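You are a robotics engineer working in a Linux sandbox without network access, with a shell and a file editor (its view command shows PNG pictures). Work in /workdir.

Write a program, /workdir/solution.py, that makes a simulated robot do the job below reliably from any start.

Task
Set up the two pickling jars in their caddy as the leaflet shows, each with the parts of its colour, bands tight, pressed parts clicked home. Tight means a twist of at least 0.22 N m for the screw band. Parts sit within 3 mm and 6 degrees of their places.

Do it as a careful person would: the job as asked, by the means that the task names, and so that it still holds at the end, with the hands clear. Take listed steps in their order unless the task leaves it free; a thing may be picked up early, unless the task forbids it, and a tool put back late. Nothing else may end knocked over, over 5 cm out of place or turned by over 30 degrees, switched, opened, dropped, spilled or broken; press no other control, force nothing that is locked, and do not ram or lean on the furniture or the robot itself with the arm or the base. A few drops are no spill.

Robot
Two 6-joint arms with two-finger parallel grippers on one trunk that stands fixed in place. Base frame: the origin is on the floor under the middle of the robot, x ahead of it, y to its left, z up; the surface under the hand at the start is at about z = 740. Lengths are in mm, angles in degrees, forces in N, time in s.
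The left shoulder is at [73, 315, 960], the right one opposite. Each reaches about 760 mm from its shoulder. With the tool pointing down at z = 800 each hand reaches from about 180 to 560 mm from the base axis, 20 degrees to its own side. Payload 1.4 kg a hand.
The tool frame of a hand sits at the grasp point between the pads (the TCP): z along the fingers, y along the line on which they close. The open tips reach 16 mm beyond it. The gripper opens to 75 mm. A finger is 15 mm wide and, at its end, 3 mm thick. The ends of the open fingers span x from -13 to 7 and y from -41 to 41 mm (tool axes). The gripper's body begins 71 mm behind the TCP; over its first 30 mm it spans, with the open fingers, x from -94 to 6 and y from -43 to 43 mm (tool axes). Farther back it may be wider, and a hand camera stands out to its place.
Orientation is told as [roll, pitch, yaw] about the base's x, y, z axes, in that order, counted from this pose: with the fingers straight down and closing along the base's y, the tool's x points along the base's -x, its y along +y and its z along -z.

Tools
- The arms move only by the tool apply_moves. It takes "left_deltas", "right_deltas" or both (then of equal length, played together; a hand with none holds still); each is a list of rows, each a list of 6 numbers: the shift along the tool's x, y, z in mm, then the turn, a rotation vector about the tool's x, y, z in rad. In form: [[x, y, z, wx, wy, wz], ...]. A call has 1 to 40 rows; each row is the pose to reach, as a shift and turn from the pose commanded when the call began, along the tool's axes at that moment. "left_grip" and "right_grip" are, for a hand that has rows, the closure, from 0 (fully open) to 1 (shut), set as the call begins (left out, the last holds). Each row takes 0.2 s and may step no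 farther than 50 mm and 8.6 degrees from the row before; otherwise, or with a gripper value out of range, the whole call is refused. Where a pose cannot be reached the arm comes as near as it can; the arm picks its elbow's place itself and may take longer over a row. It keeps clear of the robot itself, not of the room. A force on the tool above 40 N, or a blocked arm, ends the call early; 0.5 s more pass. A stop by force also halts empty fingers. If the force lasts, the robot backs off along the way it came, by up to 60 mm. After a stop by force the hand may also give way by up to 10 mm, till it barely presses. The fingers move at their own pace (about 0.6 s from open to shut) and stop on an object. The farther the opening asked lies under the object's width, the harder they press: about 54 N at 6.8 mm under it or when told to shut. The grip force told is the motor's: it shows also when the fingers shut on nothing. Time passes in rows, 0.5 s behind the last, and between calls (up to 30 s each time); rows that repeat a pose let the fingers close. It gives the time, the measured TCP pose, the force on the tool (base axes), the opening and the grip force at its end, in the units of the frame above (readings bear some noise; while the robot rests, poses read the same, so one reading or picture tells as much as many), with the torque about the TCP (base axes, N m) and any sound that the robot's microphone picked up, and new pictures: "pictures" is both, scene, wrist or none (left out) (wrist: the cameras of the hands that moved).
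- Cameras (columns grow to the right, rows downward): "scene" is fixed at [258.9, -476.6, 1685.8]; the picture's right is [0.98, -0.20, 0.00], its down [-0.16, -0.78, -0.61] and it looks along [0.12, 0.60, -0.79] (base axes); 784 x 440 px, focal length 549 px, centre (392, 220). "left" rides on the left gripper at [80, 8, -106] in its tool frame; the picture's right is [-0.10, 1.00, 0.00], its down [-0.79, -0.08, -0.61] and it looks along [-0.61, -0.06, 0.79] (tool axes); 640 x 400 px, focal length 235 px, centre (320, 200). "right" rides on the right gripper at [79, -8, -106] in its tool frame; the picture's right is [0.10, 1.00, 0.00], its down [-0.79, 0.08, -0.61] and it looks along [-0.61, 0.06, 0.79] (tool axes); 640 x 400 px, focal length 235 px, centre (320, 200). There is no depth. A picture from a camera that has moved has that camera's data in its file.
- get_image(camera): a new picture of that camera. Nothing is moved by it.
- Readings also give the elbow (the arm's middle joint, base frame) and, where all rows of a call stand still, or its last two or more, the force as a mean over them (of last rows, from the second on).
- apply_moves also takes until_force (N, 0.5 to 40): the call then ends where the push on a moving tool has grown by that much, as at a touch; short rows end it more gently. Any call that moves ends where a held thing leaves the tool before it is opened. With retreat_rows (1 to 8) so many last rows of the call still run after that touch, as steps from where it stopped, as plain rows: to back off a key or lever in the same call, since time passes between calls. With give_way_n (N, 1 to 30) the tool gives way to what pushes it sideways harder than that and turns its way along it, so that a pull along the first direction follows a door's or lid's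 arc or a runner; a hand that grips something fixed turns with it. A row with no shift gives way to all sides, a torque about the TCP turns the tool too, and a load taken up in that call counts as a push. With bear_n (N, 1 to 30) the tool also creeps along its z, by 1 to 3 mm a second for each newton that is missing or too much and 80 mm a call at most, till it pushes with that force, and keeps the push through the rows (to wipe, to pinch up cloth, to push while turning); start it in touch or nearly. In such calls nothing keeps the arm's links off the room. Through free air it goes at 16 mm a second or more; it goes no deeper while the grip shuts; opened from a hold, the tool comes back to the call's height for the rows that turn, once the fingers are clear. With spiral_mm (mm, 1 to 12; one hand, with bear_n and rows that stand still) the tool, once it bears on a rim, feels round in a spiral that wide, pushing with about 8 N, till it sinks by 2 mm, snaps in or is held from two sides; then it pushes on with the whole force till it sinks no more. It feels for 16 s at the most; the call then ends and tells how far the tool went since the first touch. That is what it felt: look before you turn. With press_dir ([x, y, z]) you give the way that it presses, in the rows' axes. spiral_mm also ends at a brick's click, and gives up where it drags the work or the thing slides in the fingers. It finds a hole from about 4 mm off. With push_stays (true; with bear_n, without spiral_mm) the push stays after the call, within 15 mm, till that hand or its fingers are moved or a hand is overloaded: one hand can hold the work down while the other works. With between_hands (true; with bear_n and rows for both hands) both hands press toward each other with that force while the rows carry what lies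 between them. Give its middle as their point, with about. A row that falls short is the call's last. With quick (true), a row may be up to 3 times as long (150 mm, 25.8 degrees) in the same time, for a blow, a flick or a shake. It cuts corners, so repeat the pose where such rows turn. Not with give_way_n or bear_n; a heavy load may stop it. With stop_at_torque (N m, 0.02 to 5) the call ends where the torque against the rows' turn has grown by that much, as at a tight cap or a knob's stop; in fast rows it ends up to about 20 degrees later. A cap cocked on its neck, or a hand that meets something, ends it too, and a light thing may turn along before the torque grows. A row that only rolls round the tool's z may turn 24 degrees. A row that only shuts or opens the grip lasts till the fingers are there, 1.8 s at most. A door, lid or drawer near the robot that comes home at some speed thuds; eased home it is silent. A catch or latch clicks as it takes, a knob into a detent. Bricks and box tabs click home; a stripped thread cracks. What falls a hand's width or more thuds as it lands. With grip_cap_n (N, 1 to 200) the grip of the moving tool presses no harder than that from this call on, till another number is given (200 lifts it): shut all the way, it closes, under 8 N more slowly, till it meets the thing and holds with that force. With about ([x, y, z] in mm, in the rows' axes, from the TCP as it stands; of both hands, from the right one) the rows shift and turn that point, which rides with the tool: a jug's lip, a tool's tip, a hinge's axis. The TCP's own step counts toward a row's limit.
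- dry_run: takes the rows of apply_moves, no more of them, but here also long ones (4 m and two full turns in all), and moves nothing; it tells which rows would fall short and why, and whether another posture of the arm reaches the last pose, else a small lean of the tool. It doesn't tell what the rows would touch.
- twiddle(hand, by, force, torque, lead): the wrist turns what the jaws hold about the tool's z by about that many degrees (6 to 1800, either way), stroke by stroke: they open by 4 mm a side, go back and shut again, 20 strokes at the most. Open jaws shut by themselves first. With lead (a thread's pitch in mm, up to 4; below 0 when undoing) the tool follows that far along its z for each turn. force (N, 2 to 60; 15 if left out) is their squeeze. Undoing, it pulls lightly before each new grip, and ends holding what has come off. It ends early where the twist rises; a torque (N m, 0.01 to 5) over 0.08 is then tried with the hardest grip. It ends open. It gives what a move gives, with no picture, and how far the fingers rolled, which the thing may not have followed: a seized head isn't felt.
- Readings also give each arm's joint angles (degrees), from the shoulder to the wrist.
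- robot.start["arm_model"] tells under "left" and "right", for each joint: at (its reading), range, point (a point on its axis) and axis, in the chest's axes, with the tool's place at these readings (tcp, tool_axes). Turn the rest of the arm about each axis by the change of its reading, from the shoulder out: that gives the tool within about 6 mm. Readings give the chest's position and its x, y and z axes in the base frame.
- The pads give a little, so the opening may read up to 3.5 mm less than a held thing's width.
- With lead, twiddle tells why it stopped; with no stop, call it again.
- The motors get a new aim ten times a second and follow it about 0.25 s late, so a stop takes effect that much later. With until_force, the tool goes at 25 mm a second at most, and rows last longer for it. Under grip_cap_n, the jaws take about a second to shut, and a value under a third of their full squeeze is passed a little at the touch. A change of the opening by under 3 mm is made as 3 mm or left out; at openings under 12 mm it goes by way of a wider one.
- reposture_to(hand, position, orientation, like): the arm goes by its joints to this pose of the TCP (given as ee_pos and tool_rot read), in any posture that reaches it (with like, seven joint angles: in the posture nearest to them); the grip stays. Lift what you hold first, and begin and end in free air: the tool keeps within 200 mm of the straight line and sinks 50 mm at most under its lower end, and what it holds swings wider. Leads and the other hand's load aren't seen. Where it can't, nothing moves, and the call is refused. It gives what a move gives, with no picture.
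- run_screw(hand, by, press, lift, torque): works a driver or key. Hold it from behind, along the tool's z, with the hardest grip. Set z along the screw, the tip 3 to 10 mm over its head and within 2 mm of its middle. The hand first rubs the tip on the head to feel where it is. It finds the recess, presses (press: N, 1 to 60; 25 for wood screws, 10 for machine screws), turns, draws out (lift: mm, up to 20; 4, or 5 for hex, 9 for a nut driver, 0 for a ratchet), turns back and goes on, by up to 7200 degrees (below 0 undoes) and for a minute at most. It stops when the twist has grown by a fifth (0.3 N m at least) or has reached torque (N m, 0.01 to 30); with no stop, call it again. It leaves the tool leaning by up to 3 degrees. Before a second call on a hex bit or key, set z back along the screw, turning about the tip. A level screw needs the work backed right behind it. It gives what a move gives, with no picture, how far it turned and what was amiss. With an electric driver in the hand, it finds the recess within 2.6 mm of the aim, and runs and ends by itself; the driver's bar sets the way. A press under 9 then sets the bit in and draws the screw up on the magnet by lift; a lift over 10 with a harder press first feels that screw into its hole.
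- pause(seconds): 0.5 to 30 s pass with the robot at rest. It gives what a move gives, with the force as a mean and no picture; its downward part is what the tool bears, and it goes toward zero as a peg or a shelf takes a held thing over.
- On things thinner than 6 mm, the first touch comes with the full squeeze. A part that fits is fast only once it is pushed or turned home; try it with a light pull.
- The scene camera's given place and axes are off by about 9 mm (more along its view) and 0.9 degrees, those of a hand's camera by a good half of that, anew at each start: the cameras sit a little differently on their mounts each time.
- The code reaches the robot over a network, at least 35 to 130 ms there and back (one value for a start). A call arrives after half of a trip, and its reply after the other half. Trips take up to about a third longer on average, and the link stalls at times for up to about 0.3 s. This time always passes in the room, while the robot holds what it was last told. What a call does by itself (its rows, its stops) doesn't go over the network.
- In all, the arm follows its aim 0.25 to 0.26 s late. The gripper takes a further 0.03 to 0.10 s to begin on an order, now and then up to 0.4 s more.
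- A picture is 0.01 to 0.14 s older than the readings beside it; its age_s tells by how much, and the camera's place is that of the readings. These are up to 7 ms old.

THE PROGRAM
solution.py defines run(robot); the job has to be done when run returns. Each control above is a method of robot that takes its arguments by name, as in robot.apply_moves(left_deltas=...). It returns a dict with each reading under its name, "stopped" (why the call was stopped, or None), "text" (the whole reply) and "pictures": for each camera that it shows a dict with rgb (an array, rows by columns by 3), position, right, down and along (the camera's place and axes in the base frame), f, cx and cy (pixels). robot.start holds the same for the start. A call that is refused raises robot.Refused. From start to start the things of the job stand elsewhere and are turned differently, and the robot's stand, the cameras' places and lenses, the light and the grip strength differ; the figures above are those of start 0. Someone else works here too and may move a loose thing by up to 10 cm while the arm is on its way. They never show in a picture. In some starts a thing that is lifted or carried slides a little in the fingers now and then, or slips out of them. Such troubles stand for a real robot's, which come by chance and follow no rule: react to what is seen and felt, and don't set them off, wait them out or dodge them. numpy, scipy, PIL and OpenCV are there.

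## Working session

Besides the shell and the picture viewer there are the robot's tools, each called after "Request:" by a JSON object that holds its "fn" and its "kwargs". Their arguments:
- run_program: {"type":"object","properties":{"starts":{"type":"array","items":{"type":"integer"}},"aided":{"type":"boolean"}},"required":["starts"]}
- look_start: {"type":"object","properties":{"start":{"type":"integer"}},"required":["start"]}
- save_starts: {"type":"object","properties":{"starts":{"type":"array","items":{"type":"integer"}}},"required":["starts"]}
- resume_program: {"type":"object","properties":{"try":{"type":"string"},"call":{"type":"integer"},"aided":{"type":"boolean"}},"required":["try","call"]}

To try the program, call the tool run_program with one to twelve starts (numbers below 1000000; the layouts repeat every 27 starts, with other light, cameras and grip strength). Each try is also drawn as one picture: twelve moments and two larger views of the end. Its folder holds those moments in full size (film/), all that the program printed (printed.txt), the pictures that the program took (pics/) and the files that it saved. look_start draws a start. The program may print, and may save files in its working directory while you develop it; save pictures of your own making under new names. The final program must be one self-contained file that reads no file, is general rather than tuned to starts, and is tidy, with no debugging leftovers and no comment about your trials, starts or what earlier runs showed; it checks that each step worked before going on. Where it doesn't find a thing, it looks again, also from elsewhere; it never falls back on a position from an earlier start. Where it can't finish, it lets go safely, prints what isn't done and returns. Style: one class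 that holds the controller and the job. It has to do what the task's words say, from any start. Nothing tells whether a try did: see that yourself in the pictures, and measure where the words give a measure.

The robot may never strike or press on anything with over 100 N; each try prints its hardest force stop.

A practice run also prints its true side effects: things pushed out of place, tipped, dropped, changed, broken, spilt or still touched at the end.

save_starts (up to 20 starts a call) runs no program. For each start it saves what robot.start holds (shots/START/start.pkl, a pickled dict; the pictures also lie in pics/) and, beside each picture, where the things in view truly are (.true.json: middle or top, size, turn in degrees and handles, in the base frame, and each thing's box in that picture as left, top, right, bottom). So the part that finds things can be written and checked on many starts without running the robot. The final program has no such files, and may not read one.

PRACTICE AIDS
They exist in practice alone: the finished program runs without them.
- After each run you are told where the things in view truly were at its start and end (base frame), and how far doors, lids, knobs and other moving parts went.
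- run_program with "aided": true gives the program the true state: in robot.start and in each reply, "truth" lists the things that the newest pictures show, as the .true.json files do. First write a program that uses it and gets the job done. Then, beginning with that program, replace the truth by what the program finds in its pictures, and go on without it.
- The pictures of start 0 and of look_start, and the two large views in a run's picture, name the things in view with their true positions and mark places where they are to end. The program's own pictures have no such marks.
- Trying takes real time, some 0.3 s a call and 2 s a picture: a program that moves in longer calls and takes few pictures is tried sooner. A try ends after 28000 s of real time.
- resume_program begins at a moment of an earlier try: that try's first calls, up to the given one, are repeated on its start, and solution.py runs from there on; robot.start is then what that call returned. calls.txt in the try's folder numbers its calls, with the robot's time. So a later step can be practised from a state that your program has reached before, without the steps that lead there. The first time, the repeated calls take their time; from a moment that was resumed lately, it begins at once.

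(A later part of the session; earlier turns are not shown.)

```bash
cd /workdir; cat src/a_head.py src/b_shapes.py src/c_vision.py
```

```text
"""Sets up the two pickling jars in their caddy, step by step as the leaflet shows.

One Kalman filter holds the pose of every thing together with the errors of both arms and their
cameras; each hand picture updates it by fitting the outlines of the things' shapes to the edges.
Grasps, places to hand things over and paths are searched anew from that model before each move.
The arms are soft, so a push is commanded as the joint offsets that yield the wanted force.
Lengths are in mm, angles in rad unless they are given to np.radians, forces in N.
"""
from contextlib import contextmanager, suppress
from functools import cache
from itertools import accumulate, islice, product
from types import SimpleNamespace

import cv2
import numpy as np
from scipy.spatial.transform import Rotation

cv2.setNumThreads(1)

TABLE = 740.0
TRUNK = np.array([135.0, 420.0, 1000.0])
UP = np.array([0.0, 0.0, 1.0])
DOWN = np.diag([-1.0, 1.0, -1.0])


class Record(SimpleNamespace):
    """Named values; a record equals only itself."""

    __eq__, __ne__, __hash__ = object.__eq__, object.__ne__, object.__hash__


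# ---------------------------------------------------------------- poses

def frame(p=(0, 0, 0), R=np.eye(3)):
    p, R = np.asarray(p, float), np.asarray(R, float)
    T = np.zeros(np.broadcast_shapes(p.shape[:-1], R.shape[:-2]) + (4, 4))
    T[..., :3, :3], T[..., :3, 3], T[..., 3, 3] = R, p, 1
    return T


def spin(axis, angle):
    c, s = np.cos(angle), np.sin(angle)
    i, j = (axis + 1) % 3, (axis + 2) % 3
    R = np.zeros(np.shape(angle) + (3, 3))
    R[..., axis, axis], R[..., i, i], R[..., j, j], R[..., i, j], R[..., j, i] = 1, c, c, -s, s
    return R


def inverse(T):
    R = np.swapaxes(T[..., :3, :3], -1, -2)
    return frame(-(R @ T[..., :3, 3:])[..., 0], R)


def apply(T, points):
    return points @ np.swapaxes(T[..., :3, :3], -1, -2) + T[..., None, :3, 3]


def step_to_pose(step):
    return frame(step[..., :3], Rotation.from_rotvec(step[..., 3:]).as_matrix())


def pose_to_step(T):
    return np.concatenate([T[..., :3, 3], Rotation.from_matrix(T[..., :3, :3]).as_rotvec()], -1)


def adjoint(T):
    R = T[:3, :3]
    return np.block([[R, np.cross(T[:3, 3], R.T).T], [np.zeros((3, 3)), R]])


def heading(v):
    return np.arctan2(v[..., 1], v[..., 0])


def wrapped(angle):
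    return (angle + np.pi) % (2 * np.pi) - np.pi


def length(v):
    return np.linalg.norm(v, axis=-1)


def ramp(x, low, high):
    return np.clip((x - low) / (high - low), 0, 1)


def doubt(shift, turn):
    """Covariance of a pose from its spreads in mm and degrees."""
    return np.diag(np.r_[np.broadcast_to(shift, 3), np.radians(np.broadcast_to(turn, 3))] ** 2)


# ---------------------------------------------------------------- arms

JOINTS = [0, 1, 3, 4, 5, 6]
AXES = [2, 1, 1, 1, 0, 2]
REST = np.radians([0, 0, 90, 90, 90, 0])
STIFFNESS = np.array([80.0, 80.0, 80.0, 10.0, 10.0, 10.0])
FRICTION = np.radians([0.19, 0.5, 0.35, 0.3, 0.36, 0.34])
# Spread of the joints' reading errors: offset, drift, play under load, flex per N m, backlash.
JOINT_DOUBT = np.radians([[1.5, 1.5, 1.5, 4.0, 2.0, 2.0],
                          [0.07, 0.04, 0.05, 0.12, 0.12, 0.1],
                          [0.0, 0.0, 0.0, 0.4, 0.25, 0.0],
                          [0.03, 0.05, 0.15, 0.6, 0.4, 0.0],
                          [0.15, 0.03, 0.03, 0.05, 0.08, 0.1]])


def arm_geometry(model, chest):
    """Joint centres, signs and limits, with the angles counted from the posture REST."""
    points = np.array(model["point"])[JOINTS] + chest
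    axes = np.array(model["axis"])[JOINTS]
    tcp = np.array(model["tcp"]) + chest
    back = REST - np.radians(model["at"])[JOINTS]
    for i in range(6):
        R = Rotation.from_rotvec(axes[i] * back[i]).as_matrix()
        points[i + 1:] = (points[i + 1:] - points[i]) @ R.T + points[i]
        axes[i + 1:] = axes[i + 1:] @ R.T
        tcp = R @ (tcp - points[i]) + points[i]
    points = points.round()
    points[4] = points[5] = points[5, 0], points[5, 1], points[4, 2]
    sign = np.sign(axes[range(6), AXES])
    limits = np.sort(sign[:, None] * (np.radians(model["range"])[JOINTS] - REST[:, None]), axis=1)
    limits[2:4, 0] = np.radians([-71, -165])
    return Record(points=points, tcp=tcp, sign=sign, limits=limits)


def links(geometry, q):
    """Poses of the six joints and of the tool."""
    T, poses = np.eye(4), []
    for i, offset in enumerate(np.diff(geometry.points, axis=0, prepend=0)):
        T = T @ frame(offset, spin(AXES[i], q[..., i]))
        poses.append(T)
    return np.stack(poses + [T @ frame(geometry.tcp - geometry.points[5], DOWN)], axis=-3)


def tool_at(geometry, q):
    return links(geometry, q)[..., 6, :, :]


def joints_for(geometry, T):
    """Inverse kinematics; a pose out of reach yields the arm stretched toward it."""
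    R = T[..., :3, :3] @ DOWN
    wrist = T[..., :3, 3] - R @ (geometry.tcp - geometry.points[5]) - geometry.points[0]
    swing = heading(wrist)
    M = spin(2, -swing) @ R
    slope = np.arctan2(M[..., 0, 2], M[..., 2, 2])
    stub, upper, fore, drop = np.diff(geometry.points[:5], axis=0) @ [1, 0, 1j]
    reach = length(wrist[..., :2]) + 1j * wrist[..., 2] - stub - drop * np.exp(-1j * slope)
    cosine = (abs(reach) ** 2 - abs(upper) ** 2 - abs(fore) ** 2) / (2 * abs(upper * fore))
    elbow = np.maximum(np.arccos(np.clip(cosine, -1, 1)) + np.angle(fore / upper), geometry.limits[2, 0])
    shoulder = np.angle((upper + fore * np.exp(-1j * elbow)) / reach)
    return np.stack([swing, shoulder, elbow, wrapped(slope - shoulder - elbow),
                     -np.arcsin(np.clip(M[..., 1, 2], -1, 1)), np.arctan2(M[..., 1, 0], M[..., 1, 1])], -1)


def joint_axes(poses):
    return np.stack([poses[..., i, :3, axis] for i, axis in enumerate(AXES)], axis=-2)


def torques(poses, point, force):
    """Joint torques (N m) of a force that acts at a point of the last link."""
    lever = (point[..., None, :] - poses[..., :6, :3, 3]) / 1000
    return (np.cross(lever, np.asarray(force)[..., None, :]) * joint_axes(poses)).sum(-1)


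def gravity_torques(poses):
    P = poses[..., :3, 3]
    hand = (poses[..., 6, :, :] @ [-44, 0, -100, 1])[..., :3]
    centres = [(P[..., i, :] + P[..., i + 1, :]) / 2 for i in (1, 2, 3)] + [P[..., 5, :], hand]
    return sum(torques(poses, centre, -9.81 * mass * UP) * (np.arange(6) <= i + 1)
               for i, (centre, mass) in enumerate(zip(centres, (1.4, 1.0, 0.45, 0.4, 0.7))))


def error_terms(geometry, q, load, slack):
    """What each row of JOINT_DOUBT is multiplied by, at a posture and a load on the tool."""
    poses = links(geometry, q)
    torque = gravity_torques(poses) + torques(poses, poses[..., 6, :3, 3], load)
    return np.stack(np.broadcast_arrays(1.0, 1.0, np.tanh(torque / 0.1), torque, slack), axis=-2)


# ---------------------------------------------------------------- shapes

def solid(profile, core=(0, 0), at=(0, 0), hole=False):
    """A rectangle of half sizes core, grown by the radius that the profile gives for each height."""
    r, z = np.array(profile, float).T
    return Record(r=r, z=z, rising=z + 1e-4 * np.arange(len(z)), core=np.array(core, float),
                  at=np.array(at, float), hole=hole)


def ring(s, i, count=24):
    angle = (np.arange(count) + 0.5) * 2 * np.pi / count
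    way = np.c_[np.cos(angle), np.sin(angle)]
    return np.c_[s.at + s.core * np.sign(way) + s.r[i] * way, np.full(count, s.z[i])]


def patches(solids):
    """Convex pieces that add to a silhouette, or cut from it, as pairs of corners and value."""
    return [(np.vstack([ring(s, i), ring(s, min(i + 1, len(s.r) - 1))]), int(not s.hole))
            for s in solids for i in range(max(len(s.r) - 1, 1))]


def finger_patches(opening):
    points = np.vstack([FINGER, [[7, 64, -68], [-90, 38, -62]]]) + [0, opening / 2 - 37.5, 0]
    return [(piece * [1, side, 1], 1) for piece in (points[1:6], points[[0, 1, 5, 6, 7]]) for side in (-1, 1)]


def shape(solids, lines=(), tinted=None, glass=(), clear_above=-1, **rest):
    """Opaque solids, lines drawn on them, the part that shows the thing's colour, and glass round them."""
    hull = glass or [s for s in solids if not s.hole]
    height = max(s.z[-1] for s in hull)
    radius = max(length(s.core) + s.r.max() for s in hull)
    return Record(solids=solids, lines=[np.array(line, float) for line in lines], glass=glass, hull=hull, clear_above=clear_above,
                  tinted=patches(tinted or [s for s in solids if not s.hole]), height=height, radius=radius,
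                  middle=UP * height / 2, bound=np.hypot(radius, height / 2), **rest)


def rectangle(centre, u, v):
    return [np.add(centre, np.multiply(u, a) + np.multiply(v, b))
            for a, b in ((-1, -1), (1, -1), (1, 1), (-1, 1), (-1, -1))]


POCKETS = {"purple": -68.0, "orange": 68.0}
TAG_Y = -43.7
LABEL = np.array([0, -29.6, 47.6])
LEAFLET = np.array([[0, 212, 0], [0, -212, 0], [145, -212, 267], [145, 212, 267]])
FINGER = np.array([[6, 62.6, -52], [6, 45.4, -11.6], [5.6, 40.7, 16.1], [5.6, 38, 16.1],
                   [-7.4, 37.6, 14.6], [-47, 39.5, -31]])

SHAPES = {
    "caddy": shape(
        [solid([(0, 0), (0, 34)], (125, 55)), solid([(10.4, 10), (10.4, 34)], hole=True)]
        + [solid([(2, 10), (2, 32), (4, 34)], (28, 28), (x, 0), hole=True) for x in POCKETS.values()],
        [rectangle((x, TAG_Y, 34), (28.4, 0, 0), (0, 6.9, 0)) for x in POCKETS.values()], turns=2),
    "jar": shape(
        [solid([(7.3, 4.2), (7.3, 72.8)], (19.5, 19.5))], [rectangle(LABEL, (20.5, 0, 0), (0, 0, 11.7))],
        glass=[solid([(8, 0), (8, 78.2)], (21, 21)), solid([(25, 78.2), (25, 102)])], clear_above=65, turns=4),
    "weight": shape([solid([(18.8, 0), (20, 2), (20, 8.7), (6.8, 8.7), (6.8, 25.6), (4.8, 27.5)])], turns=0),
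    "lid": shape([solid([(19.5, 0), (21, 4.8), (25, 4.8), (25, 7.3), (11.9, 7.3), (11.9, 18)]),
                  solid([(7, 0), (7, 16), (8.2, 18)], hole=True)], turns=0),
    "band": shape([solid([(29, 0), (29, 12.7), (28, 15)]),
                   solid([(25.5, 0), (25.5, 13), (20.3, 13), (20.3, 15)], hole=True)],
                  tinted=[solid([(29, 13), (28, 15)]), solid([(20.3, 14)], hole=True)], turns=0),
    "grommet": shape([solid([(5.4, 0), (7, 2), (7, 8), (11, 8), (11, 17)]),
                      solid([(3.7, 0), (3.7, 16), (4.7, 17)], hole=True)], turns=0),
    "airlock": shape([solid([(2.4, 0), (3.4, 1), (3.4, 13), (7.3, 13), (16.5, 18.3), (16.5, 21.9),
                             (4.1, 21.9), (4.1, 50.3), (2.5, 52)])],
                     glass=[solid([(3.4, 0), (3.4, 18.3)]), solid([(16.5, 18.3), (16.5, 60)])], turns=0),
    "bell": shape([solid([(11, 0), (11, 28.8), (6, 30)]), solid([(9.5, 0), (9.5, 28)], hole=True)], turns=0),
    "cap": shape([solid([(19.5, 0), (19.5, 12.4), (10, 14)]), solid([(17, 0), (17, 11)], hole=True)], turns=0),
    "tamper": shape([solid([(10, 0), (10, 32), (6.9, 46), (6.9, 70), (11, 81), (11, 98), (7, 104)])], turns=0),
    "holder": shape([solid([(24, 0), (24, 11), (19.7, 30)]), solid([(11, 11), (11, 30)], hole=True)], turns=0),
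    "block": shape([solid([(0, 0), (0, 21.5)], (24, 24)), solid([(3.9, 5), (3.9, 21.5)], hole=True)], turns=4),
    "fingers": Record(solids=[], glass=[], clear_above=-99, lines=[FINGER, FINGER * [1, -1, 1]], tinted=finger_patches(75),
                      middle=np.zeros(3), bound=60),
}
HOLDER_FLOOR = 11.0
SHAPES["stand"] = shape(SHAPES["holder"].hull + [solid(np.c_[s.r, s.z + HOLDER_FLOOR]) for s in SHAPES["tamper"].hull],
                        turns=0)


def corners(form):
    return np.vstack([ring(s, i, 8) for s in form.hull for i in range(len(s.r))])


def radial(s, P):
    d = np.abs(P[..., :2] - s.at) - s.core
    x, y = d[..., 0], d[..., 1]
    return np.hypot(np.maximum(x, 0), np.maximum(y, 0)) + np.minimum(np.maximum(x, y), 0)


def inside(solids, P, skin=0.15):
    result, z = np.zeros(P.shape[:-1], bool), P[..., 2]
    for s in solids:
        beyond = radial(s, P) - np.interp(z, s.rising, s.r)
        if s.hole:
            result &= (beyond > skin) | (z < s.z[0] - skin) | (z > s.z[-1] + skin)
        else:
            result |= (beyond < -skin) & (z > s.z[0] + skin) & (z < s.z[-1] - skin)
    return result


def distance(form, P):
    """About how far points in a shape's frame lie from its hull; below zero inside."""
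    result = np.inf
    for s in form.hull:
        out = radial(s, P)
        for r, low, high in zip(np.maximum(s.r[:-1], s.r[1:]), s.z[:-1], s.z[1:]):
            if high > low:
                x, y = out - r, np.maximum(low - P[..., 2], P[..., 2] - high)
                result = np.minimum(result, np.hypot(np.maximum(x, 0), np.maximum(y, 0)) + np.minimum(np.maximum(x, y), 0))
    return result


def outline(solids, lines, eye, spacing):
    """Points and tangents along lines, along the creases of solids and along their limbs as seen from eye."""
    points, tangents = [], []
    segments = [pair for line in lines for pair in zip(line[:-1], line[1:])]
    for s in solids:
        for i, (r, z) in enumerate(zip(s.r, s.z)):
            if s.core.any():
                for k, side in product((0, 1), (-1, 1)):
                    along, across = np.eye(3)[k], np.eye(3)[1 - k]
                    middle = np.r_[s.at, z] + side * (s.core[1 - k] + r) * across
                    segments.append((middle - s.core[k] * along, middle + s.core[k] * along))
            if r > 2:
                points.append(ring(s, i, 4 * int(np.clip(1.6 * r / spacing, 1 if s.core.any() else 3, 18))))
                outward = points[-1][:, :2] - s.at
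                tangents.append(np.cross(UP, np.c_[outward - s.core * np.sign(outward), np.zeros(len(outward))]))
            if s.hole or i == 0 or z - s.z[i - 1] < 2.5:
                continue
            for corner in set(product(*zip(s.core, -s.core))):
                away, below = eye[:2] - corner, np.r_[corner, s.z[i - 1]]
                cosine = (r + (r - s.r[i - 1]) / (z - s.z[i - 1]) * (eye[2] - z)) / (length(away) + 1e-6)
                angles = heading(away) + np.arccos(cosine) * np.array([-1, 1]) if abs(cosine) < 1 else np.zeros(0)
                ways = [way for way in spin(2, angles)[:, :, 0] if (way[:2] * corner >= 0).all()] if r else [0 * UP]
                segments += [(below + s.r[i - 1] * way, np.r_[corner, z] + r * way) for way in ways]
    for start, end in segments:
        count = int(np.clip(length(end - start) / spacing, 1, 40))
        points.append(start + (np.arange(count)[:, None] + 0.5) / count * (end - start))
        tangents.append(np.tile(end - start, (count, 1)))
    tangents = np.vstack(tangents)
    return np.vstack(points), tangents / length(tangents)[:, None]


RAY = np.r_[0.6:30:1.1, 30:60:3, 60:260:10]


def hidden(form, points, eye):
    """Which points the shape hides from eye, both given in its own frame."""
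    way = (eye - points) / length(eye - points)[:, None]
    nearest = ((form.middle - points) * way).sum(1)
    passing = (length(points + nearest[:, None] * way - form.middle) < form.bound) & (nearest > -form.bound)
    steps = np.maximum(nearest[passing] - form.bound, 0)[:, None] + RAY[RAY < 2 * form.bound]
    result = np.zeros(len(points), bool)
    result[passing] = inside(form.solids, points[passing, None] + steps[..., None] * way[passing, None]).any(1)
    return result


# ---------------------------------------------------------------- pictures

# How far a pixel is of a colour, from its log red/green, log blue/green and log brightness,
# each counted from that of the table.
TINTS = {
    "table": lambda r, b, l: ramp(r, 0.06, 0.03) * ramp(b, 0.15, 0.08),
    "purple": lambda r, b, l: ramp(np.minimum(r, b), 0.1, 0.4),
    "orange": lambda r, b, l: ramp(np.minimum(r - 0.1, -b), 0.15, 0.45),
    "carrot": lambda r, b, l: ramp(r, 0.15, 0.35) * ramp(b, -0.05, -0.2),
    "cabbage": lambda r, b, l: ramp(r, 0.1, 0.3) * ramp(b, -0.05, 0.1),
    "brown": lambda r, b, l: ramp(r, 0.25, 0.45),
    "wood": lambda r, b, l: ramp(r, 0.1, 0.22) * ramp(r, 0.55, 0.45) * ramp(b, -0.1, -0.22),
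    "white": lambda r, b, l: ramp(r, 0.02, 0.06) * ramp(r, 0.38, 0.3) * ramp(b, -0.19, -0.11) * ramp(l, -0.7, -0.4),
    "dark": lambda r, b, l: ramp(l, -0.6, -1.0) * ramp(r, 0.0, 0.05) * ramp(r, 0.4, 0.3),
    "metal": lambda r, b, l: ramp(r, 0.03, 0.11) * ramp(r, 0.45, 0.35) * ramp(abs(b), 0.3, 0.2),
}


def develop(view, green):
    """Gives a view its colour ratios, counted from the table's colour nearby; returns the table's mean colour."""
    logs = np.log(cv2.GaussianBlur(view.rgb.astype(np.float32), (0, 0), 0.7) + 4)
    ratios = np.dstack([logs[..., 0] - logs[..., 1], logs[..., 2] - logs[..., 1], logs.mean(2)])
    lit = ~view.mask & (view.rgb[..., 1] > 24)
    greenest = min(np.percentile(ratios[..., 0] + ~lit, 3), green[0] + 0.05)
    table = lit & (ratios[..., 0] < greenest + 0.05) & (abs(ratios[..., 1] - green[1]) < 0.2)
    if table.sum() > 4000:
        green = np.median(ratios[table], axis=0)
    ratios -= green
    for _ in range(5):
        table = lit & (ratios[..., 0] < 0.035) & (abs(ratios[..., 1]) < 0.2)
        small = cv2.resize(np.dstack([ratios * table[..., None], table]).astype(np.float32), None,
                           fx=0.125, fy=0.125, interpolation=cv2.INTER_AREA)
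        small = cv2.GaussianBlur(small, (0, 0), 2.5)
        ratios -= cv2.resize(small[..., :3] / (small[..., 3:] + 0.1), table.shape[::-1])
    view.ratios, view.tints = ratios.astype(np.float16), {}
    return green


def tint(view, colour):
    if colour not in view.tints:
        share = TINTS[colour](*np.moveaxis(view.ratios.astype(np.float32), 2, 0))
        view.tints[colour] = np.uint8(255 * share)
    return view.tints[colour]


def project(view, P):
    return P[..., :2] / np.maximum(P[..., 2:], 5) * view.f + view.centre


def sample(image, uv):
    """Interpolated values at pixels given as rows x columns x 2; zero outside the image."""
    return cv2.remap(image, uv.astype(np.float32), None, cv2.INTER_LINEAR).astype(np.float32)


def in_sight(view, P, masked=True):
    """Which points, given in the camera's frame, lie in the picture and not behind the gripper."""
    uv = project(view, P)
    size = np.array(view.mask.shape[::-1])
    column, row = np.moveaxis(np.clip(uv, 0, size - 1).astype(int), -1, 0)
    return (P[..., 2] > 20) & ((uv > 4) & (uv < size - 5)).all(-1) & ~(view.mask[row, column] & masked)


def silhouette(view, pieces, A):
    """The pixels that convex pieces cover when their pose in the camera's frame is A."""
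    image = np.zeros(view.mask.shape, np.uint8)
    for points, value in pieces:
        P = apply(A, points)
        if P[:, 2].max() > 20:
            uv = np.clip(project(view, P), -2000, 2000)
            outward = uv - uv.mean(0)
            hull = cv2.convexHull(np.int32(16 * uv - 8 * outward / (length(outward)[:, None] + 0.5)))
            cv2.fillConvexPoly(image, hull, value, shift=4)
    return image


def grown(image, pixels):
    return cv2.dilate(np.uint8(image), np.ones((2 * pixels + 1,) * 2, np.uint8)) > 0


def gripper_mask(view, tool, opening):
    """The pixels that the gripper covers when its pose in the camera's frame is tool."""
    body = np.array(list(product((7, -94), (-45, 45), (-62, -100))) + list(product((-15,), (-35, 35), (-150,))))
    return grown(silhouette(view, finger_patches(opening) + [(body, 1)], tool), 3)


def pixel_rates(view, A, points, tangents):
    """Pixels and normals of outline points, and how far along the normals a step of the pose moves them."""
    P = apply(A, points)
    uv = project(view, P)
    along = project(view, P + 0.1 * tangents @ A[:3, :3].T) - uv
    normal = along[:, ::-1] * [1, -1] / (length(along)[:, None] + 1e-9)
    rate = np.c_[normal, -(normal * P[:, :2]).sum(1) / P[:, 2]] * view.f / P[:, 2:] @ A[:3, :3]
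    return uv, normal, np.c_[rate, np.cross(points, rate)]


def colour_steps(share, uv, inward, reach):
    """Offsets along inward to where a colour begins, and how clearly it does."""
    offsets = np.arange(-reach, reach + 0.1, 0.5)
    profile = sample(share, uv[:, None] + np.arange(-reach - 3, reach + 3.1, 0.5)[:, None] * inward[:, None]) / 255
    total = np.cumsum(profile, axis=1)
    rise = (total[:, 12:] - 2 * total[:, 6:-6] + total[:, :-12]) / 6
    best = (rise * np.exp(-0.5 * (offsets / reach) ** 2)).argmax(1)
    return offsets[best] + 0.25, ramp(rise[np.arange(len(best)), best], 0.15, 0.6)


def edge_steps(view, uv, normal, reach):
    """Offsets along normal to the nearest edge, and how clear it is."""
    offsets = np.arange(-reach - 1.5, reach + 1.6, 0.5)
    line = uv[:, None] + offsets[:, None] * normal[:, None]
    along = (normal[:, ::-1] * [1, -1])[:, None]
    profile = np.sqrt(sum(sample(view.rgb, line + k * along) for k in (-1, 0, 1)) / 3 + 2)
    slope = profile[:, 4:] + profile[:, 3:-1] - profile[:, 1:-3] - profile[:, :-4]
    grey = slope.mean(-1, keepdims=True)
    strength = np.sqrt(grey[..., 0] ** 2 + 4 * ((slope - grey) ** 2).mean(-1)) / 2
    before, here, after, offsets = strength[:, :-2], strength[:, 1:-1], strength[:, 2:], offsets[3:-3]
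    score = ((here >= before) & (here >= after)) * np.minimum(here, 1.5) * np.exp(-0.5 * (offsets / (0.6 * reach)) ** 2)
    best = np.arange(len(uv)), score.argmax(1)
    fine = (before - after)[best] / np.minimum((before - 2 * here + after)[best], -1e-6) / 4
    return offsets[best[1]] + np.clip(fine, -0.25, 0.25), (score[best] > 0) * ramp(here[best], 0.25, 0.85)


def on_edges(view, P, tangents):
    """How clearly each outline point, given in the camera's frame, lies on an edge of the picture."""
    if len(P) == 0:
        return np.zeros(0)
    offsets, clear = edge_steps(view, *pixel_rates(view, np.eye(4), P, tangents)[:2], 1.5)
    return clear * (abs(offsets) < 0.8)


def sides(view, pieces, A, points, tangents):
    """For outline points, the sign of the normal that leads into the silhouette; zero off its border."""
    uv, normal, _ = pixel_rates(view, A, points, tangents)
    cover = sample(255 * silhouette(view, pieces, A), uv[:, None] + [[1.5], [-1.5]] * normal[:, None])
    return np.round((cover[:, 0] - cover[:, 1]) / 255)


def edges(view, form, A):
    """Points and tangents of the edges that a shape may show; glass shows its silhouette alone."""
    eye = inverse(A)[:3, 3]
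    spacing = 3.5 * length(eye - form.middle) / view.f
    points, tangents = outline(form.solids, form.lines, eye, spacing)
    if form.glass:
        more, along = outline(form.glass, [], eye, spacing)
        border = sides(view, patches(form.glass), A, more, along) != 0
        return np.vstack([points, more[border]]), np.vstack([tangents, along[border]])
    return points, tangents


def fit(view, form, colour, A, expected, covariance, visible, coarse=True):
    """Fits a shape to the picture, from the pose A on and held toward the expected one.

    A coarse fit goes by the colour first, and is left out where the nearest edges would do as well.
    Gives the pose, the quadratic form of its fit there, the share of the outline that lies on
    edges and the share that has the right colour inside; None if too little of it is in sight.
    """
    points = np.vstack([piece for piece, _ in form.tinted])[::7]
    points = points[in_sight(view, apply(A, points), False)]
    if len(points) == 0:
        return None
    rates = pixel_rates(view, A, points, np.cross(points - form.middle, inverse(A)[:3, 3]) / 1e4)[2]
    reach = min(3 * np.sqrt((rates @ covariance * rates).sum(1).mean()), 16) * coarse
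    if coarse and reach < 3:
        return None
    reaches = [round(r) for r in (reach, reach * 0.6, reach * 0.35, 3.0) if 3 <= r <= reach] + [2.0, 1.5, 1.5]
    for turn, reach in enumerate(reaches):
        if turn == 0 or reach == 2:
            points, tangents = edges(view, form, A)
            seen = visible(points, A)
            if seen.sum() < 12:
                return None
            points, tangents = points[seen], tangents[seen]
            side = sides(view, form.tinted, A, points, tangents) * (points[:, 2] > form.clear_above)
        uv, normal, rates = pixel_rates(view, A, points, tangents)
        if reach > 2:
            offsets, clear = colour_steps(tint(view, colour), uv, side[:, None] * normal, reach)
            offsets = offsets * side
        else:
            offsets, clear = edge_steps(view, uv, normal, reach)
        done, step = pose_to_step(inverse(expected) @ A), np.zeros(6)
        for scale in (reach, reach / 2, reach / 3):
            weight = clear / (1 + ((offsets - rates @ step) / scale) ** 2) / (0.4 * reach) ** 2
            H, b = rates.T * weight @ rates, rates.T @ (weight * offsets)
            step = covariance @ np.linalg.solve(np.eye(6) + H @ covariance, b + H @ done) - done
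        A = A @ step_to_pose(step)
    inner = (uv + 2 * side[:, None] * normal)[side != 0]
    coloured, bare = (sample(tint(view, c), inner[None]).mean() / 255 for c in (colour, "table")) if len(inner) > 5 else (1, 0)
    support = np.mean(clear * (abs(offsets - rates @ step) < 0.8))
    damping = np.linalg.inv(np.eye(6) + H @ doubt(0.1 + length(A[:3, 3]) / 1200, 0.3 + 20 / form.bound))
    return Record(A=A, H=damping @ H, b=damping @ (b - H @ step), count=len(points), coloured=coloured,
                  support=support, merit=support - 0.35 - 0.6 * max(0.5 - max(coloured, 0.35 * (1 - bare)), 0))


def misfit(fitted, expected, covariance):
    """How unlikely a fit is, in squared spreads, for a pose that was expected with this covariance."""
    offset = pose_to_step(inverse(fitted.A) @ expected)
    pull = fitted.b - fitted.H @ offset
    cost = offset @ fitted.H @ offset - 2 * fitted.b @ offset
    return cost - pull @ covariance @ np.linalg.solve(np.eye(6) + fitted.H @ covariance, pull)


def on_plane(view, camera, uv, height):
    way = (uv - view.centre) / view.f @ camera[:3, :2].T + camera[:3, 2]
    return camera[:3, 3] + way * (height - camera[2, 3]) / np.minimum(way[..., 2:], -1e-3)


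def sightings(view, camera, form, colour, stances, ignored):
    """Poses on the table at which a shape, in one of its stances, covers a patch of its colour."""
    patches = np.uint8((tint(view, colour) > 127) & ~ignored)
    count, labels, boxes, centres = cv2.connectedComponentsWithStats(patches)
    found = []
    for label in range(1, count):
        left, top, width, height, area = boxes[label]
        height_of_middle = TABLE + apply(stances[0], form.middle[None])[0, 2]
        spot = on_plane(view, camera, centres[label], height_of_middle)
        size = 2 * form.bound * view.f / max(apply(inverse(camera), spot[None])[0, 2], 20)
        if area < 25 or length(spot - camera[:3, 3]) > 750 or not 0.3 * size < np.hypot(width, height) < 2.4 * size:
            continue
        corner = np.maximum([left, top] - np.int32(size / 2), 0)
        window = np.s_[corner[1]:top + height + int(size / 2), corner[0]:left + width + int(size / 2)]
        part = Record(f=view.f, centre=view.centre - corner, mask=ignored[window])
        patch, tried = labels[window] == label, []
        if tint(view, "table")[window][grown(patch, 5) & ~grown(patch, 2)].mean() < 60:
            continue
        for stance in stances:
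            place = spot * [1, 1, 0] + TABLE * UP
            for _ in range(3):
                pose = frame(place) @ stance
                whole = silhouette(part, form.tinted, inverse(camera) @ pose) > 0
                cover = whole & ~part.mask
                if not cover.any():
                    break
                middle = np.argwhere(cover).mean(0)[::-1]
                place = place + spot - on_plane(part, camera, middle, height_of_middle)
            else:
                hit = (cover & patch).sum()
                overlap = hit / (cover.sum() + area - hit)
                framed = in_sight(view, apply(inverse(camera) @ pose, corners(form)), False)
                shown = cover.sum() / whole.sum() * framed.mean()
                tried.append(Record(view=view, camera=camera, pose=pose, overlap=overlap, shown=shown, area=area))
        best = max(tried, key=lambda t: t.overlap, default=None)
        if best and best.overlap > 0.3 and best.shown > 0.5:
            best.pixels = np.nonzero(labels == label)
            found.append(best)
    return found
```

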